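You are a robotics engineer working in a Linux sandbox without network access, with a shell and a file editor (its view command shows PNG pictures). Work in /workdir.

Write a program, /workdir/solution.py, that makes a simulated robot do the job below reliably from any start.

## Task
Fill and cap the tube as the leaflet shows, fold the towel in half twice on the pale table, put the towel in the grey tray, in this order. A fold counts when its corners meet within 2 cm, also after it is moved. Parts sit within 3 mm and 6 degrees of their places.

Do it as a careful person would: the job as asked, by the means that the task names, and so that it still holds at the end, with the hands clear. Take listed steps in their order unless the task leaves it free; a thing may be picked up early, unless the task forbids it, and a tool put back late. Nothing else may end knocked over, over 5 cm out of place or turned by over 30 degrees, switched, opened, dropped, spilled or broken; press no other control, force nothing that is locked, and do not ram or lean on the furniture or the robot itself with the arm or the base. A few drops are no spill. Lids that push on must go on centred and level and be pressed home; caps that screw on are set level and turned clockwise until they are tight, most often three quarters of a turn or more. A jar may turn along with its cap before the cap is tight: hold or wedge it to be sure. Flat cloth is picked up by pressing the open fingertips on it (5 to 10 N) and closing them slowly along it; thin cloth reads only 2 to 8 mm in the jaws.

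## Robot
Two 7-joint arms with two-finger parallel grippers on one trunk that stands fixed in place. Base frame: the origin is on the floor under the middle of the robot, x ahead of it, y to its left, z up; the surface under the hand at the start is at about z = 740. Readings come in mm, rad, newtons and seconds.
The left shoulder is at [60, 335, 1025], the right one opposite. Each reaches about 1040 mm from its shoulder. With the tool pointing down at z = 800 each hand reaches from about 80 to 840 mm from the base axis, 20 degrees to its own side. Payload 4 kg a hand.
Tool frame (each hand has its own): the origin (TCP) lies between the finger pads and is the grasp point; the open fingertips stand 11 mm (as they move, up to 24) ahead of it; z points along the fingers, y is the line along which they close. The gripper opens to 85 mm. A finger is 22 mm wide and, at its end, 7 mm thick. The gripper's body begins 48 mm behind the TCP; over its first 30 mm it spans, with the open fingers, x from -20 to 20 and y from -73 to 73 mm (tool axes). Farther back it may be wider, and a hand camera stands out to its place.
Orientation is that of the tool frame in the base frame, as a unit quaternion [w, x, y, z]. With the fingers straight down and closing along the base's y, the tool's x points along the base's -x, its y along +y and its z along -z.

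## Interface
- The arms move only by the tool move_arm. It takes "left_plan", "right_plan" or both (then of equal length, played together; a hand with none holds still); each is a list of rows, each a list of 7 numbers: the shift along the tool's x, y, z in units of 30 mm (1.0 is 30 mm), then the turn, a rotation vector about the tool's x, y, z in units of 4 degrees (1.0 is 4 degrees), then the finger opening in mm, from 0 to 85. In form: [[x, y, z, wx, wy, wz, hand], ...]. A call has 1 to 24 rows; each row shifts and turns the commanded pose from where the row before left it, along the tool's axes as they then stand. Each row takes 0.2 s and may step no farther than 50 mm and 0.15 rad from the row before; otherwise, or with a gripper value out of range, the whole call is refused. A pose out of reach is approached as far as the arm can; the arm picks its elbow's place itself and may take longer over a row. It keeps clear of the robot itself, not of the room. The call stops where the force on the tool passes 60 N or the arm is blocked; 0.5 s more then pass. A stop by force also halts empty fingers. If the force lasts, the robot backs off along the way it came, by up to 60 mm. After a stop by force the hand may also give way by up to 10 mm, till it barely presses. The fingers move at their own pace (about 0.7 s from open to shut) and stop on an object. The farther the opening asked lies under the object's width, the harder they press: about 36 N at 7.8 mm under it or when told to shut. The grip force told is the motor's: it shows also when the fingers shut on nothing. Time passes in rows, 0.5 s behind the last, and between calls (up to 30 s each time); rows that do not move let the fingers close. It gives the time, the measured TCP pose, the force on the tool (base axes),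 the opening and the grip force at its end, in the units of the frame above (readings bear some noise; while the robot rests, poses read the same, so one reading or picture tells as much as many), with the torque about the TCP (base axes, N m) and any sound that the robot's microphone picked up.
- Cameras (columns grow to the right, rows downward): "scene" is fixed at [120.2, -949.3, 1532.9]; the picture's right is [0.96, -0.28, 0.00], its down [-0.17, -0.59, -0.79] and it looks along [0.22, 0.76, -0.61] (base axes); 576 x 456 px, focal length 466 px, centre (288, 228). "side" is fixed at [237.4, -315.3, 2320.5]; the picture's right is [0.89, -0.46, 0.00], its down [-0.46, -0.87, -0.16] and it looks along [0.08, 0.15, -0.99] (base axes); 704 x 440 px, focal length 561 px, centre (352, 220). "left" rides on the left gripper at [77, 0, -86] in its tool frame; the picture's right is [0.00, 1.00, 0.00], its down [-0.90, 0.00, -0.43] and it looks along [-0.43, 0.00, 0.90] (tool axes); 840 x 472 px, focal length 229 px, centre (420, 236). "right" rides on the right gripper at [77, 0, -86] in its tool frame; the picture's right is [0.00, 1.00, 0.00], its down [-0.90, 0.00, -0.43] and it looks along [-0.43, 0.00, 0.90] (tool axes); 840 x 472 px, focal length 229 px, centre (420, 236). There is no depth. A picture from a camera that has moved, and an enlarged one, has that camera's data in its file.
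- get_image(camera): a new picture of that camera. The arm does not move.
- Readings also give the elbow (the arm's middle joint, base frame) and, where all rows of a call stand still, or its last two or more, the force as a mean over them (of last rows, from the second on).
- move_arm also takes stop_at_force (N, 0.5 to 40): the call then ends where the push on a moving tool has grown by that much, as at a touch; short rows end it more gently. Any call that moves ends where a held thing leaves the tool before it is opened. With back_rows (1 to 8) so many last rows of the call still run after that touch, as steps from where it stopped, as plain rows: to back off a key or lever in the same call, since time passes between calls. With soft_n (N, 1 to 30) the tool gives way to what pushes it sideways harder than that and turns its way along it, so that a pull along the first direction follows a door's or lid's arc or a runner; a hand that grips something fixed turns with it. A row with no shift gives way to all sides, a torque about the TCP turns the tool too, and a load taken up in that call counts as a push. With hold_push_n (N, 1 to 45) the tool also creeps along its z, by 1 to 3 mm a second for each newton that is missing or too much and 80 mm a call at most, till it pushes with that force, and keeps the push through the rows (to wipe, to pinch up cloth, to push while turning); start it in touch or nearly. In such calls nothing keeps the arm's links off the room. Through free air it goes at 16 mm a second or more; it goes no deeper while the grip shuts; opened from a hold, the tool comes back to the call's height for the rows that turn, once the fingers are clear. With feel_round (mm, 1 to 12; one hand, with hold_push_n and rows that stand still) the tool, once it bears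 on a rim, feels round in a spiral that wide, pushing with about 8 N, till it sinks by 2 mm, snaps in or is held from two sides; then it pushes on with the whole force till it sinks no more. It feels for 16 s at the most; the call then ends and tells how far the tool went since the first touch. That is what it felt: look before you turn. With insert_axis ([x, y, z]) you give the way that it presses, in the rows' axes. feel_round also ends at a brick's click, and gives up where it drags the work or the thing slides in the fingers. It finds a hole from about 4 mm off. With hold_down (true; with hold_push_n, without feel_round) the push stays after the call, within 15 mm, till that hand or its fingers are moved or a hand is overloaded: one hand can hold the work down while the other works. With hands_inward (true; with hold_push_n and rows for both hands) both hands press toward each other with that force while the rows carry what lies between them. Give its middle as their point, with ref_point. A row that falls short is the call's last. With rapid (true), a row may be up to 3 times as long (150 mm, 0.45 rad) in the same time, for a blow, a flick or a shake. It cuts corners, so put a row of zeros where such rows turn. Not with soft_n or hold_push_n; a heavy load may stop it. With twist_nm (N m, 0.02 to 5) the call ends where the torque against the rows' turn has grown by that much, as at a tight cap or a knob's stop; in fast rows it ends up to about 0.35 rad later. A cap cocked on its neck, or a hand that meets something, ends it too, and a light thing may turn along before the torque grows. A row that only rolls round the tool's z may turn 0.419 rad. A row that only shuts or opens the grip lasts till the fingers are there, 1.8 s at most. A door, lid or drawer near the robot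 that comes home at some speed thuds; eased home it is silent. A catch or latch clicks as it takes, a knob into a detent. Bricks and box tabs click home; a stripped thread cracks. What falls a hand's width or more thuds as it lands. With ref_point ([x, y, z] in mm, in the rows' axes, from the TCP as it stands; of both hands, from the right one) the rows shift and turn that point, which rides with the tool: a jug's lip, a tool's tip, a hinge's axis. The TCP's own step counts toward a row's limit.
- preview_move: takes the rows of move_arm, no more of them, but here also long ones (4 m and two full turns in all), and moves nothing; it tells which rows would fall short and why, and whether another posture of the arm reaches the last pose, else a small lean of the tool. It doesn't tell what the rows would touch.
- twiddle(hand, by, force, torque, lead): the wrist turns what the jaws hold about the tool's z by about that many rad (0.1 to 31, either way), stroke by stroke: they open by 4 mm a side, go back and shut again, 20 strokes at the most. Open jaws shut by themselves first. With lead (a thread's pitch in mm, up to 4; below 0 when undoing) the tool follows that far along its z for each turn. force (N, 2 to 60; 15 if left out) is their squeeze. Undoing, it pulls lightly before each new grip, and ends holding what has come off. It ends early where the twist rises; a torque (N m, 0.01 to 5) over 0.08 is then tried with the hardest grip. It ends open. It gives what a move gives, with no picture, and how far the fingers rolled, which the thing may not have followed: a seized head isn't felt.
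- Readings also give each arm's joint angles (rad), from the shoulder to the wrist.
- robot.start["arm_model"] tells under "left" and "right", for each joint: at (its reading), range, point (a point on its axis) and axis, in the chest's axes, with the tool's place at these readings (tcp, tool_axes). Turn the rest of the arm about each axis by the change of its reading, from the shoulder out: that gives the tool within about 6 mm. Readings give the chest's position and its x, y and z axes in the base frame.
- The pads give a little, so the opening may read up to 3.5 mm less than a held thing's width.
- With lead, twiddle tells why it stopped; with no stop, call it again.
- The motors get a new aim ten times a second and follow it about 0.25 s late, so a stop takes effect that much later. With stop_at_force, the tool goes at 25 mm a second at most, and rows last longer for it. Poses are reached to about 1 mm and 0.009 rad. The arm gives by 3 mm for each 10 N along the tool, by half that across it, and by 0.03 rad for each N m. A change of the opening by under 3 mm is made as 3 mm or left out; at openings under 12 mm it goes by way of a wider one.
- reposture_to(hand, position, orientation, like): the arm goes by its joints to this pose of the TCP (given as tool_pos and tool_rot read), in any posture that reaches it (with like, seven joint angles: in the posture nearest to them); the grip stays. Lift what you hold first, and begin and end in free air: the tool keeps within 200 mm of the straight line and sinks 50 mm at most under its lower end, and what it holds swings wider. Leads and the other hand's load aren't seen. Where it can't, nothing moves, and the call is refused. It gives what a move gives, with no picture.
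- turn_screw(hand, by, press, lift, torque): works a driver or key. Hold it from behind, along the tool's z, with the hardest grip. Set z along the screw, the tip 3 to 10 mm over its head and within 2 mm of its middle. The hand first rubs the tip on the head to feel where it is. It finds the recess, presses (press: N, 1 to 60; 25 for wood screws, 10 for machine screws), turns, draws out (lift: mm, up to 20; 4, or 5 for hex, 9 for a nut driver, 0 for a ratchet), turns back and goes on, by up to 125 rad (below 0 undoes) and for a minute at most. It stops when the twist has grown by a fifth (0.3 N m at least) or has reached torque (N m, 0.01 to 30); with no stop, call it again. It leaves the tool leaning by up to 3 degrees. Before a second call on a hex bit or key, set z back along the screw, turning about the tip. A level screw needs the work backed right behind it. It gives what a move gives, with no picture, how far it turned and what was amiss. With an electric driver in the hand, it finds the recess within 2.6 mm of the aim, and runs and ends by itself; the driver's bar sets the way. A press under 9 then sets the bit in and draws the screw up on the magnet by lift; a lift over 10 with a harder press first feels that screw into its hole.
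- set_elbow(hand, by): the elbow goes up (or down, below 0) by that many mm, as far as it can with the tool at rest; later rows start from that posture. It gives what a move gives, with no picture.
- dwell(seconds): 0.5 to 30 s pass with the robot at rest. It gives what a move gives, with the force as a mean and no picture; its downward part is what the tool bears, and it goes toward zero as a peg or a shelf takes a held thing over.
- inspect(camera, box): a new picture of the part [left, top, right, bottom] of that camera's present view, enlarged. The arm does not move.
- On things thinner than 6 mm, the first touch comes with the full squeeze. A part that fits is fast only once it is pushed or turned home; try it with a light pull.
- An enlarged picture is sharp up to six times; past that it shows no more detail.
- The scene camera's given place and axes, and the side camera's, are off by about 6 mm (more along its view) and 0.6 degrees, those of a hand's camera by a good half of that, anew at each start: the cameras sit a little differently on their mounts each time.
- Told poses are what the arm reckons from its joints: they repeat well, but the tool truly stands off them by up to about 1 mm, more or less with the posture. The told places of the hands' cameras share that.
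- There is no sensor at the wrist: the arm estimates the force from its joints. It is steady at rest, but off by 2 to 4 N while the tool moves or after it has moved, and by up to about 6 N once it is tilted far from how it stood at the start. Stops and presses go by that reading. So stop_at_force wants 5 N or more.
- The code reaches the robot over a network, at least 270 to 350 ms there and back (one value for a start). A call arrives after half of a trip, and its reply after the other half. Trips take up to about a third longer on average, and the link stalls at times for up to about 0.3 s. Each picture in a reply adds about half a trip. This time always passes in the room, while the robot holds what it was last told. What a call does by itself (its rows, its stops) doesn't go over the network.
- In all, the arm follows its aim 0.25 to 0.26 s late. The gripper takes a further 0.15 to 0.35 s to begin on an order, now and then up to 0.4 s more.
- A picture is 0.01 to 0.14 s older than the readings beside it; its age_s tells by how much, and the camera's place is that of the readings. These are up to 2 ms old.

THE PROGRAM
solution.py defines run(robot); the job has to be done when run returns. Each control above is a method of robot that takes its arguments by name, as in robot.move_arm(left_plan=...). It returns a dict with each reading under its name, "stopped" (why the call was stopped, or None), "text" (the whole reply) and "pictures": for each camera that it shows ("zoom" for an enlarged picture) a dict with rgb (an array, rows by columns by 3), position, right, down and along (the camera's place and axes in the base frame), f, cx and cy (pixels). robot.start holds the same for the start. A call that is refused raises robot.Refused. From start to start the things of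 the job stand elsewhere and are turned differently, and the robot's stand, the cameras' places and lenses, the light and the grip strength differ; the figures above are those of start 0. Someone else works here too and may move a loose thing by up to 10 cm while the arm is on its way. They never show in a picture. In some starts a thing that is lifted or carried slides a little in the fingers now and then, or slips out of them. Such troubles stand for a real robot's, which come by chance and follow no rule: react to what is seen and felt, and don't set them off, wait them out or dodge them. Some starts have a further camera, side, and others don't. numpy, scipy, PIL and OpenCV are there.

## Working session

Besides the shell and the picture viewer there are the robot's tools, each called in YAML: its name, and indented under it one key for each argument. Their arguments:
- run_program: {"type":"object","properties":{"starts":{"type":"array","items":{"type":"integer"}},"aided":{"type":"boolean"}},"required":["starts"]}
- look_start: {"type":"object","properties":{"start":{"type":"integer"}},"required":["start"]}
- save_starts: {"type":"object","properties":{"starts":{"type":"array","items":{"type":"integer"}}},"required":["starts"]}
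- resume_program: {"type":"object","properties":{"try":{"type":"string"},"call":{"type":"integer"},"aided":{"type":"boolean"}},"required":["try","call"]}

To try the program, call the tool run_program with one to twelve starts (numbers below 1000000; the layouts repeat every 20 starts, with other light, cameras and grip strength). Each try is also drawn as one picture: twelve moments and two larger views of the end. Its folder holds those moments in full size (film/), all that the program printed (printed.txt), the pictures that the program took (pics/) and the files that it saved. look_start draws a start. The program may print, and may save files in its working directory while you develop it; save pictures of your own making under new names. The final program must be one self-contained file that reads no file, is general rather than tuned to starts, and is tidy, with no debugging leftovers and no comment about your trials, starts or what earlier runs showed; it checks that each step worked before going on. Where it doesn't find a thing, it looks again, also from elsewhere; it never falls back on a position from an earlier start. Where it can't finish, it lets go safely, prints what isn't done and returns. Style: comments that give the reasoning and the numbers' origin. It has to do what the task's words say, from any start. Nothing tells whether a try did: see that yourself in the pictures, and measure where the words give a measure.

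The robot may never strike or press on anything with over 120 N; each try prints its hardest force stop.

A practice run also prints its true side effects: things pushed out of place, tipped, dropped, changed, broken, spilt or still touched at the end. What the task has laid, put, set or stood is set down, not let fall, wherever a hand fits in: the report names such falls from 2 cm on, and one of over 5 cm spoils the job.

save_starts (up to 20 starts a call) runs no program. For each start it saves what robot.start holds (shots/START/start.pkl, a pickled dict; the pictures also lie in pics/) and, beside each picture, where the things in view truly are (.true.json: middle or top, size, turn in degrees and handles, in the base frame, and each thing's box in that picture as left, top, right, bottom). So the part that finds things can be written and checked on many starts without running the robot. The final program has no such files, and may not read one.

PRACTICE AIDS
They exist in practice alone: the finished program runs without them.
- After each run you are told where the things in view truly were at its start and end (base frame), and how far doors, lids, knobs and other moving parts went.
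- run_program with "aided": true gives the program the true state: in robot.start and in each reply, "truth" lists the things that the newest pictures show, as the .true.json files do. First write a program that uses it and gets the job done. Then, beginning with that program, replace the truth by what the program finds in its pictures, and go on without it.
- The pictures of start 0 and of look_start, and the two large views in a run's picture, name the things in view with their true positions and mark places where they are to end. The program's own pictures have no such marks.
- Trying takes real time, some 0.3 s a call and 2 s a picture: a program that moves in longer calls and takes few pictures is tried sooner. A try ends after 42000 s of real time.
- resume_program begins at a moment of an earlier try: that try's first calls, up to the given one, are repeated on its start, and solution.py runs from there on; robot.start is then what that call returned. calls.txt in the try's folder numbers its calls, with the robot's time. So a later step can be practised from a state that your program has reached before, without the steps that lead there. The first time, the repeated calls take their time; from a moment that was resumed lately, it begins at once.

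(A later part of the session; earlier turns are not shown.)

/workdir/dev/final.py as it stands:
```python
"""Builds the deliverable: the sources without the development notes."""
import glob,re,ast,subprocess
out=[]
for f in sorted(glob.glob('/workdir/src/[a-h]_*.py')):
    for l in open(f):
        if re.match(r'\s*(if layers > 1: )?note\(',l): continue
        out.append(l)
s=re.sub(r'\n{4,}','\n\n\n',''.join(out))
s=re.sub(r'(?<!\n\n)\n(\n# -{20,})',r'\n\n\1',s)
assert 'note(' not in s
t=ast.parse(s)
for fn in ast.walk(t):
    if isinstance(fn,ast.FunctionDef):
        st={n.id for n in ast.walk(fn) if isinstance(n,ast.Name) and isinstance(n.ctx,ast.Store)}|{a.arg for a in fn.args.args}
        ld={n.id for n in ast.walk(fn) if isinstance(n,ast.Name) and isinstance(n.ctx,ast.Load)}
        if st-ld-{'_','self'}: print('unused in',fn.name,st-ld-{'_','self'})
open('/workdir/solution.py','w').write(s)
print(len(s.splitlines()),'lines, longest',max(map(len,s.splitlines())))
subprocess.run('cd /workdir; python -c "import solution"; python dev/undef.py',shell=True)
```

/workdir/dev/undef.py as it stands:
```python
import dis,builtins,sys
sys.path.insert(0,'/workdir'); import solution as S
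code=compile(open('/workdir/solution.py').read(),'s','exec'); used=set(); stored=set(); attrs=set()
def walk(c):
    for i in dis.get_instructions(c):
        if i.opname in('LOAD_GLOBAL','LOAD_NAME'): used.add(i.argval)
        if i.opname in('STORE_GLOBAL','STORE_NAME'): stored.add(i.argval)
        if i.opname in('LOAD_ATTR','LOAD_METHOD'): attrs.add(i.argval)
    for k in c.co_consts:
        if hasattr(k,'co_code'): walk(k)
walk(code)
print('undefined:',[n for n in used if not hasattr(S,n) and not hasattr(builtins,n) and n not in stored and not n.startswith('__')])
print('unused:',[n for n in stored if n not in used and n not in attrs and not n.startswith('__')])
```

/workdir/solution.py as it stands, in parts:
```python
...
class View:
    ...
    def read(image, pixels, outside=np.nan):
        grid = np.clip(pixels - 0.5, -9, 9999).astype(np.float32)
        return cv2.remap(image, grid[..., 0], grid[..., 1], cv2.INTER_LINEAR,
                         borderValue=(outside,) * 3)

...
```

```bash
cd /workdir && python - <<'E'
s=open('dev/final.py').read()
s=s.replace(r"""s=re.sub(r'(?<!\n\n)\n(\n# -{20,})',r'\n\n\1',s)""", r"""s=re.sub(r'\n+(# -{20,})',r'\n\n\n\1',s)""")
open('dev/final.py','w').write(s)
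E
python dev/final.py && sed -n 1,520p solution.py
```

```text
undefined: []
unused: ['green', 'clear']
unused in rings {'arc'}
1942 lines, longest 125
"""Fills and caps the shuttle tube, folds the towel twice and lays it in the tray.

Lengths are in mm and angles in degrees, in the base frame unless said otherwise.
"""
from contextlib import suppress
from functools import cached_property

import cv2
import numpy as np
from scipy import ndimage
from scipy.optimize import least_squares
from scipy.spatial.transform import Rotation

HANDS = ("left", "right")
UP = np.array([0.0, 0.0, 1.0])
DOWN = np.diag([-1.0, 1.0, -1.0])  # tool axes with the fingers down, closing along y
TABLE = 740.0


class Failed(Exception):
    """A step that could not be done, even when tried again."""


class Dropped(Exception):
    """What a hand carried has left it."""


# ---------------------------------------------------------------- geometry

def length(v):
    return float(np.linalg.norm(v))


def unit(v):
    return np.asarray(v, float) / max(length(v), 1e-9)


def heading(v):
    return float(np.degrees(np.arctan2(v[1], v[0])))


def toward(angle):
    return np.array([np.cos(np.radians(angle)), np.sin(np.radians(angle))])


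def at(xy, z):
    return np.array([xy[0], xy[1], z], float)


def turn(vector):
    """The matrix of a rotation vector given in degrees."""
    return Rotation.from_rotvec(np.radians(vector)).as_matrix()


def angle_between(a, b):
    return float(np.degrees(np.arccos(np.clip(unit(a) @ unit(b), -1, 1))))


def swing(a, b):
    """The least rotation that takes direction a to direction b."""
    return turn(unit(np.cross(a, b)) * angle_between(a, b))


class Pose:
    """A tool pose. yaw turns the down-pointing hand about the vertical and is not wrapped,
    as the wrist has end stops. lean is level, and tells where the fingers point and how far."""

    def __init__(self, p, yaw, lean=(0, 0)):
        self.p, self.yaw, self.lean = np.array(p, float), float(yaw), np.array(lean, float)

    @classmethod
    def of(cls, p, axes, near_yaw):
        lean = unit(axes[:2, 2]) * angle_between(axes[:, 2], -UP)
        yaw = heading(-(swing(axes[:, 2], -UP) @ axes)[:, 0])
        return cls(p, yaw + 360 * round((near_yaw - yaw) / 360), lean)

    @cached_property
    def axes(self):
        return turn([self.lean[1], -self.lean[0], 0]) @ turn([0, 0, self.yaw]) @ DOWN

    def but(self, p=None, z=None, by=(0, 0, 0), yaw=None, lean=None):
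        q = self.p.copy()
        if p is not None:
            q[:len(p)] = p
        if z is not None:
            q[2] = z
        q[:len(by)] += by
        return Pose(q, self.yaw if yaw is None else yaw, self.lean if lean is None else lean)

    def mix(self, other, t):
        return Pose(self.p + t * (other.p - self.p), self.yaw + t * (other.yaw - self.yaw),
                    self.lean + t * (other.lean - self.lean))

    def to_base(self, points):
        return self.p + np.asarray(points) @ self.axes.T

    def to_tool(self, points):
        return (np.asarray(points) - self.p) @ self.axes


def finger_reach(opening):
    """How far the fingertips stand ahead of the TCP. They swing on 57 mm links, from the
    stated 11 mm when open to 24 mm when shut."""
    return 24 - 57 * (0.9956 - np.sqrt(1 - (opening / 114 - 0.094) ** 2))


# ---------------------------------------------------------------- pictures

class View:
    """A picture with its camera. mount corrects the camera's told place (three shifts and
    three turns in its own axes)."""

    def __init__(self, picture, mount=np.zeros(6)):
        self.picture = picture
        self.rgb = np.asarray(picture["rgb"])
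        self.f, self.centre = picture["f"], np.array([picture["cx"], picture["cy"]], float)
        self.remount(mount)

    def remount(self, mount):
        told = np.array([self.picture[k] for k in ("right", "down", "along")], float).T
        self.eye = np.array(self.picture["position"], float) + told @ mount[:3]
        self.axes = told @ turn(mount[3:])

    # Ratios of colours hardly change with shade or exposure. The added 8 grey levels keep
    # the grain of dark pixels out of them.
    @cached_property
    def logs(self):
        return np.log(cv2.GaussianBlur(self.rgb.astype(np.float32), (0, 0), 0.8) + 8)

    @cached_property
    def blue(self):
        """High on the cap, and higher on corks and clear plastic than on any wood."""
        return self.logs[..., 2] - self.logs[..., 0]

    @cached_property
    def yellow(self):
        """High on the shuttles' skirts alone."""
        red, green, blue = np.moveaxis(self.logs, -1, 0)
        return green - blue - abs(green - red)

    @cached_property
    def is_yellow(self):
        return self.yellow > np.median(self.yellow) + 0.25

    @cached_property
    def clear(self):
        """Blue, but for the skirts and their mirror images in the tube's wall."""
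        skirts = cv2.dilate(np.uint8(self.yellow > np.median(self.yellow) + 0.15), np.ones((5, 5)))
        return np.where(skirts, np.float32(np.nan), self.blue)

    @cached_property
    def green(self):
        """High on the band under each cork."""
        return self.logs[..., 1] - np.maximum(self.logs[..., 0], self.logs[..., 2])

    @cached_property
    def teal(self):
        """About 1 on the towel, and under 0.2 on wood, tray, wall and cap."""
        red, green, blue = np.moveaxis(self.logs, -1, 0)
        return np.minimum(green, blue) - red - 3 * np.maximum(0, blue - green - 0.1)

    def pixels(self, points):
        local = (np.asarray(points, float) - self.eye) @ self.axes
        return self.centre + self.f * local[..., :2] / np.maximum(local[..., 2:], 1e-3)

    def on_level(self, pixels, z):
        """Where the rays through these pixels meet the height z."""
        flat = (np.asarray(pixels, float) - self.centre) / self.f
        rays = flat @ self.axes[:, :2].T + self.axes[:, 2]
        return self.eye + rays * (z - self.eye[2]) / rays[..., 2:]

    @staticmethod
    def read(image, pixels, outside=np.nan):
        grid = np.clip(pixels - 0.5, -9, 9999).astype(np.float32)
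        return cv2.remap(image, grid[..., 0], grid[..., 1], cv2.INTER_LINEAR,
                         borderValue=(outside,) * 3)

    def plan(self, image, z, low, high, outside=np.nan):
        """The image as a map of the level z, 1 mm a cell; [i, j] lies at low + (i, j)."""
        x, y = np.meshgrid(np.arange(low[0], high[0]), np.arange(low[1], high[1]), indexing="ij")
        return self.read(image, self.pixels(np.stack([x, y, np.full(x.shape, z)], -1)), outside)


class Ring:
    """A circle that shows in one channel of a picture as a step down from its inside to its
    outside. Only the part within `arc` degrees of the direction `side` is used."""

    def __init__(self, view, channel, centre, axis, radius, side=UP, arc=180):
        self.view, self.channel = view, channel
        axis = unit(axis)
        side = side if arc < 180 else np.array([1, 0.3, 0])
        first = unit(side - (side @ axis) * axis)
        angles = np.radians(np.linspace(-arc, arc, 72))[:, None]
        self.outward = np.cos(angles) * first + np.sin(angles) * np.cross(axis, first)
        self.points = centre + radius * self.outward

    def find_edges(self, reach):
        """Finds the steepest step up to `reach` mm off each point of the ring."""
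        middle = self.view.pixels(self.points)
        along = np.gradient(middle, axis=0)
        normal = along[:, ::-1] * [1, -1] / (np.linalg.norm(along, axis=1, keepdims=True) + 1e-9)
        normal *= np.sign(((self.view.pixels(self.points + self.outward) - middle) * normal).sum())
        scale = self.view.f / ((self.points - self.view.eye) @ self.view.axes[:, 2])  # px per mm
        gap = max(0.8, 1 / scale.mean())
        offsets = np.linspace(-reach, reach, 41)
        inside, outside = (
            self.view.read(getattr(self.view, self.channel), middle[:, None]
                           + (offsets + shift)[None, :, None] * (scale[:, None] * normal)[:, None])
            for shift in (-gap, gap))
        steps = ndimage.uniform_filter1d(np.nan_to_num(inside - outside), 3, axis=0)
        best = steps.argmax(axis=1)
        strength = np.where((best > 0) & (best < 40), steps.max(axis=1), 0)
        self.usable = strength > max(0.2 * np.median(strength), 0.01)
        self.found = middle + (offsets[best] * scale)[:, None] * normal
        self.normal = normal / scale[:, None]

    def misfit(self, ring):
        """How far (mm) the edges found for this ring lie from another one."""
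        return ((ring.view.pixels(ring.points) - self.found) * self.normal).sum(axis=1)[self.usable]


def ring_votes(plan, radius, faint):
    """At each cell of a map, the share of a ring around it on which the map falls outward.
    Slopes above `faint` (per mm) all count alike, so a whole weak ring beats a crisp arc."""
    gx, gy = np.nan_to_num(np.gradient(cv2.GaussianBlur(plan, (0, 0), 1.5)))
    size = np.maximum(np.hypot(gx, gy), faint)
    x, y = np.mgrid[-50:51, -50:51]
    r = np.maximum(np.hypot(x, y), 1)
    band = abs(r - radius) < 1.5
    return -sum(cv2.filter2D(g / size, -1, (band * d / r / band.sum()).astype(np.float32))
                for g, d in ((gx, x), (gy, y)))


def line_votes(plan, radius, faint):
    """The same for a thin bright ring: the share of it that stands above the map 3 mm to
    either side. The edge of a solid thing earns nothing."""
    def shifted(image, by):
        return cv2.warpAffine(image, np.float32([[1, 0, -by[1]], [0, 1, -by[0]]]), image.shape[::-1])

    plan = cv2.GaussianBlur(np.nan_to_num(plan, nan=9), (0, 0), 0.8)
    total = 0
    for angle in np.arange(0, 180, 7.5):
        out, along = toward(angle), toward(angle + 90)
        line = (plan + shifted(plan, 2 * along) + shifted(plan, -2 * along)) / 3
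        crest = np.clip((line - np.maximum(shifted(line, 3 * out), shifted(line, -3 * out)) - 0.002) / faint, 0, 1)
        crest = np.maximum(shifted(crest, out), shifted(crest, -out))  # a millimetre of leeway
        total = total + shifted(crest, radius * out) + shifted(crest, -radius * out)
    return total / 48


def fit_rings(rings_of, guess, spread, reaches=(6, 3, 2)):
    """Fits the figures of a model, rings_of(figures), to the edges in its pictures. Each figure
    is held to its guess by its spread. Returns them and the share of the rings that was seen."""
    guess = np.array(guess, float)
    figures = guess.copy()
    for reach in reaches:
        seen = rings_of(figures)
        for ring in seen:
            ring.find_edges(reach)

        def misfit(other):
            off = np.concatenate([a.misfit(b) for a, b in zip(seen, rings_of(other))])
            # The logarithm lets stray edges go; neighbouring points err alike, hence the third.
            soft = np.sign(off) * np.sqrt(np.log1p((off / (0.25 * reach)) ** 2))
            return np.concatenate([soft / 3, (other - guess) / spread])

        figures = least_squares(misfit, figures, x_scale=spread, max_nfev=15).x
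    shares = [np.sum(abs(a.misfit(b)) < 0.8) / len(a.points) for a, b in zip(seen, rings_of(figures))]
    return figures, np.array(shares)


# ---------------------------------------------------------------- tube, shuttles and cap

BOARD = TABLE + 8  # the top of the board that the parts stand on
PARTS_LOW, PARTS_HIGH = np.array([150, -120]), np.array([800, 640])  # where parts are looked for


class Part:
    """A round thing, given by the middle of its foot and its axis. Parts that stand half off
    the board lean by up to 15 degrees. Sizes were measured in enlarged pictures."""

    def __init__(self, foot, axis=UP):
        self.foot, self.axis, self.seen = np.array(foot, float), unit(axis), 0.0

    @property
    def top(self):
        return self.foot + self.HEIGHT * self.axis

    @property
    def tilt(self):
        return angle_between(self.axis, UP)

    def outline(self, view, margin=0):
        """The pixels that the part covers in a picture."""
        rings = [Ring(view, None, centre, self.axis, radius + margin).points
                 for centre, radius in ((self.foot, self.RADIUS), (self.top, self.TOP_RADIUS))]
        hull = cv2.convexHull(np.int32(np.clip(view.pixels(np.vstack(rings)), -3000, 3000)))
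        return cv2.fillConvexPoly(np.zeros(view.rgb.shape[:2], np.uint8), hull, 1) > 0

    def fitted(self, views, height_spread=4.0, tilt_spread=8.0):
        """This part, shifted and tilted till its rings lie on the edges in the views."""
        def part(figures):
            return type(self)(self.foot + figures[:3], turn([*figures[3:], 0]) @ self.axis)

        from_above = [angle_between(view.eye - self.top, self.axis) < 8 for view in views]
        figures, shares = fit_rings(
            lambda f: [ring for view, whole in zip(views, from_above)
                       for ring in part(f).rings(view, 180 if whole else 100)],
            np.zeros(5), [10, 10, height_spread, tilt_spread, tilt_spread])
        result = part(figures)
        result.shares = shares.reshape(len(views), -1).mean(axis=0)
        result.seen = result.shares.min()
        return result


class Shuttle(Part):
    HEIGHT, RADIUS, TOP_RADIUS = 71.8, 31.7, 12.6  # the top is the middle of the cork's dome

    def rings(self, view, arc):
        return [Ring(view, "yellow", self.foot, self.axis, self.RADIUS, view.eye - self.foot, arc),
                Ring(view, "blue", self.top, view.eye - self.top, self.TOP_RADIUS, self.axis, arc)]


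class HeldShuttle(Shuttle):
    """Between the pads the cork is hidden and dark; the lower edge of its band still shows."""

    def rings(self, view, arc):
        side = view.eye - self.foot
        return [Ring(view, "yellow", self.foot, self.axis, self.RADIUS, side, arc),
                Ring(view, "green", self.foot + 58.8 * self.axis, self.axis, 13.3, side, 55)]


class Tube(Part):
    HEIGHT, RADIUS, TOP_RADIUS = 179.0, 37.5, 37.5

    def rings(self, view, arc):
        side = view.eye - self.foot
        return [Ring(view, "clear", self.top, self.axis, self.RADIUS, side, arc),
                Ring(view, "clear", self.foot + 2 * self.axis, self.axis, self.RADIUS, side, arc)]


class Cap(Part):
    HEIGHT, RADIUS, TOP_RADIUS = 9.0, 41.0, 41.0  # of the disc; the handle on it is 10 mm thick and ends at 27 mm

    def rings(self, view, arc):
        side = view.eye - self.foot
        off_axis = length(np.cross(side, self.axis))
        # The outline is the upper edge, but for the stretch where the camera sees the side.
        wall = np.degrees(np.arccos(self.RADIUS / max(off_axis, self.RADIUS + 0.1)))
        return [Ring(view, "blue", self.top, self.axis, self.RADIUS, -side, 180 - wall),
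                Ring(view, "blue", self.foot if wall > 10 else self.top, self.axis, self.RADIUS, side, max(wall, 10))]

    def bar_heading(self, view):
        """The way that the handle runs: most of the shading near the middle changes across it."""
        low = np.round(self.top[:2]) - 22
        patch = view.plan(view.logs[..., 2], self.top[2] + 14, low, low + 45)
        gx, gy = np.nan_to_num(np.gradient(cv2.GaussianBlur(patch, (0, 0), 0.8)))
        middle = np.hypot(*np.ogrid[-22:23, -22:23]) < 14
        return np.degrees(np.angle(((gx + 1j * gy)[middle] ** 2).sum())) / 2 + 90


def votes(view, channel, z, radius, faint):
    return ring_votes(view.plan(getattr(view, channel), z, PARTS_LOW, PARTS_HIGH), radius, faint)


def best_near(response, spot, radius, least=0):
    """The highest cell of a map of the parts' area within radius of a spot."""
    x, y = np.ogrid[PARTS_LOW[0]:PARTS_HIGH[0], PARTS_LOW[1]:PARTS_HIGH[1]]
    distance = np.hypot(x - spot[0], y - spot[1])
    near = np.where((least <= distance) & (distance <= radius), response, -np.inf)
    return PARTS_LOW + np.unravel_index(near.argmax(), near.shape)


def find_shuttles(view):
    """Yellow discs at the height of the board, each with a cork above it."""
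    skirts = votes(view, "yellow", BOARD, Shuttle.RADIUS, 0.08)
    corks = votes(view, "blue", BOARD + Shuttle.HEIGHT, Shuttle.TOP_RADIUS, 0.03)
    found = []
    for cell in np.argwhere((skirts == ndimage.maximum_filter(skirts, 61)) & (skirts > 0.4)):
        foot = at(PARTS_LOW + cell, BOARD)
        found.append(Shuttle(foot, at(best_near(corks, foot, 22) - foot[:2], Shuttle.HEIGHT)))
    return found


def find_fallen(view, known, board):
    """Shuttles that lie on their sides: yellow that no known part accounts for, with a cork
    about 50 mm from its middle."""
    yellow, cork_like = view.is_yellow.copy(), view.blue.copy()
    for part in known:
        yellow[part.outline(view, 5)] = False
        if isinstance(part, Shuttle):
            cork_like[part.outline(view, 3)] = np.nan
    skirts = view.plan(np.float32(yellow), TABLE + 30, PARTS_LOW, PARTS_HIGH, 0) > 0.5
    skirts = ndimage.binary_opening(ndimage.binary_closing(skirts, iterations=4), iterations=4)
    corks = ring_votes(view.plan(cork_like, TABLE + 16, PARTS_LOW, PARTS_HIGH), Shuttle.TOP_RADIUS, 0.03)
    found = []
    for cells in patches(skirts, PARTS_LOW):
        middle = cells.mean(axis=0)
        cork = best_near(corks, middle, 70, 35)
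        if len(cells) > 900 and corks[tuple(cork - PARTS_LOW)] > 0.35:
            under_cork, under_skirt = (BOARD if board.distance(p) < 0 else TABLE
                                       for p in (cork, middle + (middle - cork) / 2))
            top = view.on_level(view.pixels(at(cork, TABLE + 16)), under_cork + Shuttle.TOP_RADIUS)
            way = unit((top - view.on_level(view.pixels(at(middle, TABLE + 30)), under_skirt + 27))[:2])
            foot = at(top[:2] - 69.3 * way, under_skirt + 30.6)  # on the skirt's edge and the cork
            found.append(Shuttle(foot, top - foot))
    return found


def is_cap(view):
    """The cells of the map that lie well inside a patch of the cap's strong blue."""
    blue = np.minimum(view.blue - np.median(view.blue) - 0.4, view.logs[..., 2] - view.logs[..., 1] - 0.05)
    return ndimage.uniform_filter((view.plan(blue, BOARD + Cap.HEIGHT, PARTS_LOW, PARTS_HIGH, 0) > 0) * 1.0, 41) > 0.8


def find_cap(view):
    """The large blue disc at the height of the board, or None."""
    disc = votes(view, "blue", BOARD + Cap.HEIGHT, Cap.RADIUS, 0.1) * is_cap(view)
    return Cap(at(best_near(disc, PARTS_LOW, np.inf), BOARD)) if disc.max() > 0.35 else None


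def find_tube(views):
    """Clear plastic greys the wood behind it, most along the rim and at the floor. Returns the
    likeliest tube and its score: things that are no tube reach 0.7 at the most."""
    scores = []
    for view in views:
        feet = votes(view, "blue", BOARD + 2, Tube.RADIUS - 1, 0.03)
        feet[is_cap(view)] = 0
        rims = line_votes(view.plan(view.blue, BOARD + Tube.HEIGHT - 2, PARTS_LOW, PARTS_HIGH), Tube.RADIUS - 1.2, 0.015)
        # The floor lies under the rim, or up to 40 mm aside if the tube leans.
        scores.append((rims + np.maximum(ndimage.maximum_filter(feet, 9), ndimage.maximum_filter(feet, 81) - 0.1) / 2, feet))
    score, feet = max(scores, key=lambda pair: pair[0].max())
    rim = best_near(score, PARTS_LOW, np.inf)
    foot = best_near(feet, rim, 45)
    foot = foot if feet[tuple(foot - PARTS_LOW)] > 0.4 else rim
    return Tube(at(foot, BOARD), at(rim - foot, Tube.HEIGHT)), score.max()


def camera_mount(sightings):
    """How a hand's camera truly sits: the correction that makes views taken with the wrist
    turned different ways agree. Each sighting is a view and a thing's marks as it shows them."""
    if not sightings:
        return np.zeros(6)
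    firsts = np.array([points[0] for _, points in sightings])
    same = np.linalg.norm(firsts[:, None] - firsts, axis=2) < 30
    marks = [(view, view.pixels(points), points[:, 2:]) for view, points in sightings]
    spread = np.array([3, 3, 5, 0.4, 0.4, 0.4])  # the stated error of a hand's camera

    def misfit(mount):
        for view, _ in sightings:
            view.remount(mount)
        spots = np.array([view.on_level(pixels, z)[:, :2].ravel() for view, pixels, z in marks])
        means = same @ spots / same.sum(axis=1)[:, None]
        return np.concatenate([(spots - means).ravel() / 0.7, mount / spread])

    mount = least_squares(misfit, np.zeros(6), loss="soft_l1").x
    misfit(mount)
    return mount


class Box:
    """A rectangle on the table, its first side the long one."""

    def __init__(self, points):
        centre, size, angle = cv2.minAreaRect(np.float32(points))
        along = toward(angle if size[0] > size[1] else angle + 90)
        along = along if along[0] > 0 else -along
        self.centre, self.half = np.array(centre), np.array([max(size), min(size)]) / 2
        self.axes = np.array([along, [-along[1], along[0]]])

    @property
    def corners(self):
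        return self.centre + self.half * [[1, 1], [1, -1], [-1, -1], [-1, 1]] @ self.axes

    def distance(self, points):
        """From the outline; below 0 inside."""
        out = abs((np.asarray(points)[..., :2] - self.centre) @ self.axes.T) - self.half
        return np.linalg.norm(np.maximum(out, 0), axis=-1) + np.minimum(out.max(axis=-1), 0)


def patches(mask, low):
    """The cells of each connected patch of a map, the largest patch first."""
    labels = ndimage.label(mask)[0]
    sizes = np.bincount(labels.ravel())[1:]
    return [np.argwhere(labels == i + 1) + low for i in np.argsort(-sizes)[:6]]


def find_board(view):
    """Wood that is browner than the pale table, in a patch of about 310 by 190 mm, or None."""
    red, green, blue = np.moveaxis(view.plan(view.logs, BOARD, PARTS_LOW, PARTS_HIGH), -1, 0)
    warmth = red - green - np.nanmedian(red - green)
    brown = (warmth > 0.09) & (warmth < 0.45) & (green - blue > 0.15)
    brown = ndimage.binary_closing(ndimage.binary_opening(brown, iterations=2), iterations=3)
    boxes = (Box(cells) for cells in patches(brown, PARTS_LOW))
    return next((box for box in boxes if abs(box.half - [155, 95]).max() < 15), None)


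# ---------------------------------------------------------------- arms

SHOULDER = {"left": np.array([60.0, 335, 1025]), "right": np.array([60.0, -335, 1025])}
WRIST, UPPER_ARM, FOREARM = 309.0, 421.0, 314.0  # from the arm model

# The hand in its own axes, as boxes: half-open fingers, linkage, body and wrist, the camera and
# the block opposite to it.
HAND_BOXES = np.array([[(-11, -36, -20), (11, 36, 20)], [(-20, -73, -85), (20, 73, -20)],
                       [(-42, -42, -200), (42, 42, -85)], [(-45, -45, -340), (45, 45, -200)],
                       [(60, -22, -125), (112, 22, -82)], [(-56, -18, -115), (-28, 18, -82)]])
HAND_SHAPE = np.vstack([np.stack(np.meshgrid(*np.linspace(*box, 5).T), -1).reshape(-1, 3) for box in HAND_BOXES])


def gap_between(a, b):
    """Between the hands at two poses."""
    def from_boxes(points):
        outside = np.maximum(HAND_BOXES[:, :1] - points, points - HAND_BOXES[:, 1:])
        return np.linalg.norm(np.maximum(outside, 0), axis=-1).min()

    return min(from_boxes(a.to_tool(b.to_base(HAND_SHAPE))), from_boxes(b.to_tool(a.to_base(HAND_SHAPE))))


def arm_at(hand, pose):
```

```bash
cd /workdir && sed -n 520,1000p solution.py
```

```text
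def arm_at(hand, pose):
    """With the elbow at its highest: the wrist from the shoulder, and the upper arm's slope in rad."""
    wrist = pose.p - WRIST * pose.axes[:, 2] - SHOULDER[hand]
    span = length(wrist)
    lift = np.arccos(np.clip((UPPER_ARM ** 2 + span ** 2 - FOREARM ** 2) / (2 * UPPER_ARM * span), -1, 1))
    return wrist, np.arcsin(wrist[2] / span) + lift


def strain(hand, pose):
    """0 for a pose that the arm takes with ease. It grows as the elbow nears its fold stop (at
    241 mm from shoulder to wrist) or its full stretch, as the wrist nears its stop (at 120
    degrees), and as the upper arm nears the vertical, where the shoulder's joints wind up."""
    wrist, slope = arm_at(hand, pose)
    elbow = UPPER_ARM * at(np.cos(slope) * unit(wrist[:2]), np.sin(slope))
    span, bend = length(wrist), angle_between(wrist - elbow, pose.axes[:, 2])
    return (max(0, 275 - span) + max(0, span - 690) + max(0, np.degrees(slope) - 85) + 3 * max(0, bend - 108)) / 10


class Arms:
    """The robot, moved by poses instead of rows."""

    def __init__(self, robot):
        self.robot, self.now = robot, robot.start
        self.yaw = {hand: 0.0 for hand in HANDS}
        self.opening = {hand: 85.0 for hand in HANDS}
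        self.mount = {hand: np.zeros(6) for hand in HANDS}
        self.strength = 20.0  # the hardest grip so far; the grippers' full force may be as low as this

    def pose(self, hand):
        w, x, y, z = self.now[hand + "_tool_rot"]
        pose = Pose.of(self.now[hand + "_tool_pos"], Rotation.from_quat([x, y, z, w]).as_matrix(), self.yaw[hand])
        self.yaw[hand] = pose.yaw
        return pose

    def width(self, hand):
        return self.now[hand + "_grip_width"]

    def look(self, camera):
        return View(self.robot.get_image(camera=camera)["pictures"][camera], self.mount.get(camera, np.zeros(6)))

    def enlarge(self, hand, view, points, margin):
        """A closer look at the part of a hand's present view that holds these points."""
        around = np.array(points)[:, None] + margin * np.vstack([view.axes.T[:2], -view.axes.T[:2]])
        pixels = view.pixels(around.reshape(-1, 3))
        size = np.array(view.rgb.shape[1::-1])
        box = [*np.clip(pixels.min(axis=0), 0, size - 40), *np.clip(pixels.max(axis=0), 40, size)]
        return View(self.robot.inspect(camera=hand, box=[int(v) for v in box])["pictures"]["zoom"], self.mount[hand])

    def play(self, rows, **options):
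        """Runs rows for one or both hands; True if none was stopped."""
        count = len(next(iter(rows.values())))
        for first in range(0, count, 24):
            plans = {hand + "_plan": plan[first:first + 24] for hand, plan in rows.items()}
            self.now = self.robot.move_arm(**plans, **options)
            for hand in rows:
                self.pose(hand)
                self.strength = max(self.strength, self.now[hand + "_gripper_force"])
            if self.now["stopped"] or "out of reach" in self.now["text"]:
                return False
        return True

    def move(self, ways, step=45.0, **options):
        """Takes each hand in ways through its pose or list of poses, in step with the other,
        at `step` mm a row at most. True if they got there. Nothing moves if they would meet."""
        ways = {hand: way if isinstance(way, list) else [way] for hand, way in ways.items()}
        last = {hand: self.pose(hand) for hand in HANDS}
        least_gap = min(12, gap_between(*last.values()) - 2)
        rows = {hand: [] for hand in ways}
        for leg in range(max(map(len, ways.values()))):
            legs = {hand: (last[hand], way[min(leg, len(way) - 1)]) for hand, way in ways.items()}
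            # A row may turn by 8.6 degrees.
            count = int(max(max(length(b.p - a.p) / step, np.hypot(b.yaw - a.yaw, length(b.lean - a.lean)) / 7.5)
                            for a, b in legs.values())) + 1
            for i in range(1, count + 1):
                for hand, (start, end) in legs.items():
                    a, b = last[hand], start.mix(end, i / count)
                    twist = Rotation.from_matrix(a.axes.T @ b.axes).as_rotvec(degrees=True)
                    rows[hand].append([float(v) for v in (*a.to_tool(b.p) / 30, *twist / 4, self.opening[hand])])
                    last[hand] = b
                if gap_between(*last.values()) < least_gap:
                    return False
        done = self.play(rows, **options)
        if done:
            self.yaw.update({hand: last[hand].yaw for hand in ways})
        return done

    def go(self, hand, way, step=45.0):
        """A move through free air, which has to succeed."""
        if not self.move({hand: way}, step):
            if "left the tool" in (self.now["stopped"] or ""):
                raise Dropped("a part left the hand")
            raise Failed(f"the {hand} hand was stopped on its way")

    def elbow_aside(self, hand):
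        """From the upright plane through shoulder and wrist, in which it is out of everything's way.
        A quarter turn of the hand swings it by about 45 mm, and it does not come back by itself."""
        return abs((self.now[hand + "_elbow"] - SHOULDER[hand]) @ unit(np.cross(arm_at(hand, self.pose(hand))[0], UP)))

    def raise_elbow(self, hand):
        """Keeps the elbow off the wall, with the tool at rest. That leaves it up to 50 mm aside."""
        if abs(self.now[hand + "_joint angles"][0]) > 1.8:  # the shoulder has flipped over, and nears its stop
            self.plumb_arm(hand)
        if self.elbow_aside(hand) > 70:
            self.now = self.robot.set_elbow(hand=hand, by=200)

    def plumb_arm(self, hand):
        """Takes the elbow right into that plane. The tool, which has to point down, sways meanwhile."""
        pose, side = self.pose(hand), -1 if hand == "left" else 1
        wrist, slope = arm_at(hand, pose)
        bearing, elbow = np.radians(heading(wrist)), self.now[hand + "_joint angles"][3]
        roll = min(np.pi + side * (np.radians(pose.yaw) - bearing), 3)
        like = [side * bearing, np.pi / 2 - slope, 0, elbow, 0, np.pi / 2 + slope - elbow, roll]
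        with suppress(self.robot.Refused):
            self.now = self.robot.reposture_to(hand=hand, position=list(self.now[hand + "_tool_pos"]),
                                               orientation=list(self.now[hand + "_tool_rot"]), like=[float(a) for a in like])

    def settle(self, hand, pose):
        """Goes to a pose, then takes out the millimetre or two that a long move leaves."""
        for _ in range(3):
            self.go(hand, pose, 30)
            if length(self.pose(hand).p - pose.p) < 0.6:
                break

    def fingers(self, hands, openings, **options):
        for hand in hands:
            self.opening[hand] = openings[-1]
        return self.play({hand: [[0.0] * 6 + [float(o)] for o in openings] for hand in hands}, **options)


# ---------------------------------------------------------------- filling and capping the tube

CAMERA = np.array([77.0, 0, -86])  # in the tool's axes
NEST = 26.5  # how much higher each shuttle sits than the one under it
FLOOR = 3.5  # the thickness of the tube's floor


class TubeJob:
    """The left hand's part of the work. As the leaflet shows, the four shuttles go into the tube
    with their corks up, and the cap is pressed on till it clicks."""

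    def __init__(self, arms):
        self.arms, self.board, self.tube = arms, None, None
        self.shuttles, self.cap = [], None  # as last seen standing or lying about
        self.count = 0  # of the shuttles in the tube
        self.height_known = False

    # -- looking

    def hover(self, spot, z, yaw, lean=(0, 0)):
        """Takes the camera over a spot, with the TCP at height z, and looks."""
        pose = Pose(at(spot, z), yaw, lean)
        pose = pose.but(by=-(pose.axes @ CAMERA)[:2])
        while strain("left", pose) > 0.5 and pose.p[0] < 450:
            pose = pose.but(by=(10, 0))
        here = self.arms.pose("left")
        self.arms.go("left", [here.but(z=max(here.p[2], min(z, 985))), pose])
        self.arms.raise_elbow("left")
        return self.arms.look("left")

    def lookouts(self):
        """Places over and around the board to look from, each with the wrist's yaw."""
        return [(self.board.centre + np.array(offset) @ self.board.axes, yaw) for offset, yaw in
                (((-10, 0), 10), ((60, -70), 100), ((100, -20), 190), ((150, 90), 200), ((0, 110), 240), ((30, -160), 120))]

    def survey(self):
        """Looks with the wrist turned three ways, which also shows how the camera sits."""
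        self.board = find_board(self.arms.look("left")) or find_board(self.hover((400, 230), 1120, 10))
        if self.board is None:
            raise Failed("the board with the tube was not found")
        views = [self.hover(spot, 1020, yaw) for spot, yaw in self.lookouts()[:3]]
        shuttles = [(view, shuttle.fitted([view], 0.1)) for view in views for shuttle in find_shuttles(view)]
        self.arms.mount["left"] = camera_mount([(view, np.array([s.foot, s.top])) for view, s in shuttles if s.seen > 0.6])
        self.board = next(filter(None, map(find_board, views[::-1])), self.board)
        self.tube = find_tube(views)[0]
        self.locate_tube(190)
        views[2].remount(self.arms.mount["left"])
        self.shuttles, self.cap = self.standing(views[2]), find_cap(views[2])

    def standing(self, view):
        found = [s.fitted([view]) for s in find_shuttles(view) if length((s.foot - self.tube.foot)[:2]) > 55]
        return [s for s in found if s.shares[0] > 0.3 and s.tilt < 30]

    def loose_shuttles(self, view):
        """From afar a standing shuttle may pass for a fallen one, so those are asked for last."""
        return self.standing(view) or find_fallen(view, [self.tube], self.board)

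    def measure_shuttle(self, view, expected):
        """The shuttle at or near the expected one, from close by; None if there is none."""
        def off(shuttle):
            return length((shuttle.foot + shuttle.top - expected.foot - expected.top)[:2]) / 2

        standing = self.standing(view)
        for guess in sorted((s for s in standing if off(s) < 130), key=off):
            if off(guess) > 40 and expected.tilt > 45:
                break
            shuttle = guess.fitted([self.arms.enlarge("left", view, [guess.foot, guess.top], 45)], 1.5)
            if shuttle.seen > 0.5:
                return shuttle
            standing.remove(guess)
        fallen = [s for s in find_fallen(view, standing + [self.tube], self.board) if off(s) < 130]
        return min(fallen, key=off, default=None)

    def look_for(self, find):
        """Goes from one lookout to the next till find(view) gives something."""
        lookouts = self.lookouts()
        for spot, yaw in lookouts[2:] + lookouts[1::-1]:
            found = find(self.hover(spot, 1020, yaw))
            if found:
                return found
        return None

    def measure_tube(self, view, guess):
        """Measures the tube near a guess and counts what is in it. False unless the rim shows."""
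        close = self.arms.enlarge("left", view, [guess.top, guess.foot], 55)
        tube = guess.fitted([close]) if guess.tilt > 5 else guess
        if tube.tilt < 5:
            # Upright, it stands on the board as long as its middle is over it.
            ground = BOARD if self.board.distance(tube.top) < 0 else TABLE
            tube = Tube(at(tube.top, ground)).fitted([close], 1.5 if self.height_known else 8, 0.01)
            if not self.height_known and tube.shares[0] > 0.6:
                # The rim's size tells the camera's height, which turning the wrist hardly shows.
                self.arms.mount["left"][:3] += (ground - tube.foot[2]) * UP @ close.axes
                self.height_known = True
            tube.foot[2] = ground
        if tube.shares[0] < 0.45:
            return False
        self.tube = tube
        # The top shuttle looks a tenth larger with each one under it.
        tops = [Shuttle(self.seat(n), tube.axis).fitted([close], 1.5, 3).shares for n in range(4)]
        scores = [1.7] + [2 * skirt + cork for skirt, cork in tops]
        self.count = int(np.argmax(scores))
        return True

    def seat(self, under):
        """Where the foot of a shuttle sits in the tube, with so many under it."""
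        return self.tube.foot + (FLOOR + NEST * under) * self.tube.axis

    def locate_tube(self, yaw, lean=(0, 0), z=1000):
        """Measures the tube from right above, where its rim shows best. If it is not where it
        was, goes where the picture suggests, then round about."""
        last = self.tube.top[:2]
        for spot in [last] + [last + 80 * toward(a) for a in (180, 90, 270, 0)]:
            view = self.hover(spot, z, yaw, lean)
            if spot is last and self.measure_tube(view, self.tube):
                return
            guess, score = find_tube([view])
            if score > 0.62:
                view = self.hover(guess.top, z, yaw, lean)
                guess, score = find_tube([view])
                if score > 0.62 and self.measure_tube(view, guess):
                    return
        raise Failed("the tube was not found")

    # -- taking

    def clearance(self, pose, taking):
        """Between the hand and the parts, each taken for a cylinder, but for the one at `taking`."""
        def from_part(part):
            points = pose.to_base(HAND_SHAPE) - part.foot
            along = points @ part.axis
            beside = np.linalg.norm(points - along[:, None] * part.axis, axis=1) - part.RADIUS
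            return np.max([beside, along - part.HEIGHT - (0 if part is self.tube else 15), -along], axis=0).min()

        parts = [self.tube] + [p for p in self.shuttles + [self.cap] if p and length(p.top - taking) > 35]
        return min(map(from_part, parts))

    def easiest(self, poses):
        """The best of these poses to take something by, and its cost."""
        def cost(pose):
            return (strain("left", pose) + strain("left", pose.but(by=(0, 0, 100))) + length(pose.lean) / 15
                    + max(0, 15 - self.clearance(pose, pose.p)) / 2 + abs(pose.yaw - 150) / 60)

        return min(poses, key=cost)

    def from_above(self, point, axis, yaws, leans):
        """The hand leans only about its closing line, so that the pads stay flat on the thing
        and do not twist it."""
        return self.easiest([Pose.of(point, swing(UP, axis) @ Pose(point, yaw).axes @ turn([0, lean, 0]), yaw)
                             for yaw in yaws for lean in leans])

    def over(self, grasp, opening, lowest=0):
        """Brings the open hand 75 mm above a grasp, by way of the height that clears the tube."""
        self.arms.opening["left"] = opening
        here = self.arms.pose("left")
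        high = self.tube.top[2] + 50
        if length((here.p - grasp.p)[:2]) > 25 or abs(here.yaw - grasp.yaw) > 10:
            self.arms.go("left", [here.but(z=max(high, here.p[2])), grasp.but(z=high)])
            self.arms.raise_elbow("left")
        self.arms.go("left", grasp.but(z=max(grasp.p[2] + 75, lowest)))
        return self.arms.look("left")

    def across_cork(self, shuttle, yaw, lean=0):
        """The grasp of a fallen shuttle, the fingers leaning toward its skirt. Their tips pass
        the middle of the cork by 7 mm, or as far as the ground lets them."""
        pose = Pose(shuttle.top - 2 * shuttle.axis, yaw, -lean * unit(shuttle.axis[:2]))
        past = min(8, (Shuttle.TOP_RADIUS - 1.5 - 11 * np.sin(np.radians(lean))) / np.cos(np.radians(lean)))
        return pose.but(by=(past - finger_reach(25)) * pose.axes[:, 2])

    def shuttle_grasp(self, shuttle, yaws):
        if shuttle.tilt < 45:
            # With the TCP about level with the cork's crown, the pads lie on its straight side.
            # The last shuttle is held higher, so that the hand can bring it down to its seat.
            point = shuttle.top + (14 if self.count == 3 else 10) * shuttle.axis
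            return self.from_above(point, shuttle.axis, yaws, np.arange(-25, 26, 5))
        yaw = heading(shuttle.axis) % 180
        return self.easiest([self.across_cork(shuttle, y) for y in (yaw, yaw + 180)
                             if 5 < y < 300 and min(abs(y - np.array(yaws))) < 45])

    def approach(self, shuttle):
        """Looks at a shuttle from above its grasp till it is found where it was expected.
        Returns the shuttle and the grasp, or None twice."""
        for _ in range(4):
            grasp = self.shuttle_grasp(shuttle, np.arange(15, 271, 15))
            expected, shuttle = shuttle, self.measure_shuttle(self.over(grasp, 55, 890), shuttle)
            if shuttle is None:
                break
            if length(shuttle.top - expected.top) < 15 and angle_between(shuttle.axis, expected.axis) < 20:
                return shuttle, self.shuttle_grasp(shuttle, [grasp.yaw])
        return None, None

    def take_cork(self, shuttle, grasp):
        """Returns the shuttle in the tool's axes; raises Dropped if it isn't between the pads."""
        self.arms.opening["left"] = 55 if shuttle.tilt < 45 else 45
        self.arms.go("left", grasp.but(by=(0, 0, 35)), 25)
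        self.arms.move({"left": grasp}, 10, stop_at_force=10)
        if self.arms.pose("left").p[2] < grasp.p[2] + 4:
            self.arms.fingers(["left"], [17])
        if not 20.5 < self.arms.width("left") < 29:
            raise Dropped("the cork is not between the pads")
        grasp = self.arms.pose("left")
        return HeldShuttle(grasp.to_tool(shuttle.foot), shuttle.axis @ grasp.axes)

    def set_down(self, pose, opening):
        """Lowers what is held to a pose, or till it touches, lets go and rises."""
        self.arms.go("left", pose.but(by=(0, 0, 15)), 25)
        self.arms.move({"left": pose}, 4, stop_at_force=6)
        self.arms.fingers(["left"], [opening])
        self.arms.go("left", self.arms.pose("left").but(by=(0, 0, 70)), 20)

    def righting(self, foot, way):
        """For a shuttle that lies with its skirt toward the heading `way`: the grasp, and the
        pose that stands it on foot. The hand has to swing by the 105 degrees that the shuttle
        lies from upright. Turning the wrist round in between keeps it on the robot's right of
        the shuttle both times, away from the wall."""
        lying = Shuttle(at(foot[:2] + 35 * toward(way), foot[2] + 30.6), at(-69.3 * toward(way), -18))
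        grasp = self.across_cork(lying, way + 180, 40)
        stand = Pose(foot, way, 65 * toward(way))
        return lying, grasp, stand.but(by=-stand.axes @ grasp.to_tool(lying.foot))

    def stand_shuttle(self, shuttle, grasp):
        """Lays a fallen shuttle where there is room for a leaning hand, and stands it up there."""
        if self.clearance(grasp, shuttle.top) < 5 and length((shuttle.top - self.tube.foot)[:2]) < 160:
            self.move_tube(self.free_spot(self.tube.foot, Tube.RADIUS, shuttle))
            return

        def room(place):
            poses = self.righting(*place)[1:]
            crowd = [length((p.foot - place[0])[:2]) - 110 for p in self.shuttles + [self.cap, self.tube] if p]
            ease = [self.clearance(pose, shuttle.top) - 20 * strain("left", pose) for pose in poses]
            return min(30, *crowd, *ease) - abs(place[1] - 80) / 10

        spots = [at(self.board.centre + np.array([a, b]) @ self.board.axes, BOARD)
                 for a in range(-90, 91, 20) for b in (-40, 0, 40)]
        foot, way = max(((spot, way) for spot in spots for way in (50, 65, 80, 95, 110)), key=room)
        lying = self.righting(foot, way)[0]
        held = self.take_cork(shuttle, grasp)
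        down = self.across_cork(lying, way if held.foot[0] < 0 else way + 180)
        high = self.tube.top[2] + 70
        self.arms.go("left", [grasp.but(z=high), down.but(z=high)], 35)
        self.set_down(down.but(by=(0, 0, 2)), 45)
        shuttle = self.measure_shuttle(self.over(self.across_cork(lying, way + 180), 55, 890), lying)
        if shuttle is None or angle_between(shuttle.axis, lying.axis) > 25 or length(shuttle.top - lying.top) > 25:
            return
        grasp = self.across_cork(shuttle, heading(shuttle.axis) % 360, 40)
        self.arms.go("left", grasp.but(z=890))
        held = self.take_cork(shuttle, grasp)
        stand = self.righting(foot, way)[2]
        self.arms.go("left", [grasp.but(z=890), grasp.but(z=high, lean=(0, 0)),
                              stand.but(z=high + 40, lean=(0, 0)), stand.but(z=high)], 35)
        self.set_down(self.placing(held, foot + 2 * UP), 45)
        self.arms.go("left", [stand.but(z=high), stand.but(z=high + 40, lean=(0, 0))])

    def in_hand(self, held, least=0):
        """Measures a held part anew, as things may slide in the fingers; a change under `least`
        is taken for an error. Returns the part and the enlarged picture."""
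        pose, view = self.arms.pose("left"), self.arms.look("left")
        part = type(held)(pose.to_base(held.foot), pose.axes @ held.axis)
        close = self.arms.enlarge("left", view, [part.foot, part.top], 55)
        tries = (type(held)(part.foot - slid * UP, part.axis).fitted([close]) for slid in (0, 8))
        part = max(tries, key=lambda p: p.shares.sum())
        if self.arms.width("left") < self.arms.opening["left"] + 3:
            raise Dropped("the hand is empty")
        if part.shares[0] > 0.3 and length(pose.to_tool(part.foot) - held.foot) > least:
            held = type(held)(pose.to_tool(part.foot), part.axis @ pose.axes)
        return held, close

    def placing(self, held, foot, axis=UP):
        """The pose, nearest to the present one, that has the held part's foot and axis there."""
        here = self.arms.pose("left")
        axes = swing(here.axes @ held.axis, axis) @ here.axes
        return Pose.of(foot - axes @ held.foot, axes, here.yaw)

    def carry_to_tube(self, held, gap):
        """Carries a part to `gap` above the rim. Returns it as it is then held."""
        here = self.arms.pose("left")
        upright = self.placing(held, at(here.to_base(held.foot), self.tube.top[2] + 35))
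        # The way bends away from the shoulder once the part is above the shuttles.
        out = upright.but(p=[max(upright.p[0], min(380, self.tube.top[0] - 130))])
        self.arms.go("left", [here.but(by=(0, 0, 20)), upright.but(z=max(upright.p[2] - 90, here.p[2] + 20)), out], 35)
        for least_seen in (0.2, 0.08, 0):  # the part may hide the rim, which matters less if the tube stays put
            self.locate_tube(upright.yaw, upright.lean, upright.p[2])
            held = self.in_hand(held)[0]
            self.arms.settle("left", self.placing(held, self.tube.top + 25 * self.tube.axis, self.tube.axis))
            self.arms.settle("left", self.placing(held, self.tube.top + gap * self.tube.axis, self.tube.axis))
            # Part and rim side by side in one picture share the camera's errors. The rim
            # behind the cap's edge pulls that 3 mm aside.
            held, close = self.in_hand(held, 5 if isinstance(held, Cap) else 0)
            tube = self.tube.fitted([close], 1, 0.01)
            if tube.shares[0] > least_seen:
                self.tube = tube if tube.shares[0] > 0.6 else self.tube
                return held
        raise Failed("the tube was not found under the hand")

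    def insert_shuttle(self, held):
        """Lowers the shuttle on the tube's axis till it sits on the others, or as deep as the
        hand fits: its knuckles meet the rim when the TCP is 13 mm under it."""
        axis = self.tube.axis
        pose = self.placing(held, self.seat(self.count), axis)
        pose = pose.but(by=axis * max(0, (self.tube.top - pose.p) @ axis - 10))
        self.arms.go("left", pose.but(by=axis * ((self.arms.pose("left").p - pose.p) @ axis)))
        self.arms.go("left", pose.but(by=12 * axis), 20)
        self.arms.settle("left", pose)
        self.arms.fingers(["left"], [32])
        if self.arms.width("left") < 30.5 or length((pose.p - self.tube.top)[:2]) > 5:
            # Off the axis, the open fingers may wedge in the mouth and take the tube along.
            pose = pose.but(p=self.tube.top[:2], by=3 * UP)
            self.arms.go("left", pose, 4)
        self.arms.go("left", pose.but(by=60 * axis), 25)

    def fill(self):
        for _ in range(12):
            if not self.shuttles:
                self.locate_tube(np.clip(self.arms.yaw["left"], 100, 200))
                if self.count == 4:
                    return
                self.shuttles = self.look_for(self.loose_shuttles)
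                if not self.shuttles:
                    break
            # The standing ones go first, which makes room for the fallen.
            shuttle = min(self.shuttles, key=lambda s: (s.tilt > 45, length(s.foot - self.tube.foot)))
            self.shuttles.remove(shuttle)
            try:
                shuttle, grasp = self.approach(shuttle)
                if shuttle and shuttle.tilt < 45:
                    held = self.take_cork(shuttle, grasp)
                    self.insert_shuttle(self.carry_to_tube(held, 6))
                    self.count += 1
                    continue
                if shuttle:
                    self.stand_shuttle(shuttle, grasp)
            except Dropped:
                self.withdraw()
            self.shuttles = []
        raise Failed("not all four shuttles are in the tube")

    def withdraw(self):
        self.arms.fingers(["left"], [np.clip(self.arms.width("left") + 12, 55, 85)])
        here = self.arms.pose("left")
        self.arms.go("left", [here.but(z=max(here.p[2], 1000)), here.but(z=max(here.p[2], 1000), lean=(0, 0))])

    def free_spot(self, near, radius, shunned=None):
        """The nearest place where a round thing stands level and clear of the other parts."""
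        spots = near[:2] + np.mgrid[-200:201:4, -200:201:4].reshape(2, -1).T
        edge = self.board.distance(spots)
        cost = np.linalg.norm(spots - near[:2], axis=1) + 200 * (edge > 0) + 3 * np.maximum(0, 420 - spots[:, 0])
        cost[abs(edge) < radius + 6] = np.inf
        for other in self.shuttles + [self.cap, shunned]:
            if other:
                gap = 75 if other is shunned else 25
                apart = np.linalg.norm(spots - (other.foot + other.top)[:2] / 2, axis=1)
                cost += 9 * np.maximum(0, radius + other.RADIUS + gap - apart)
```

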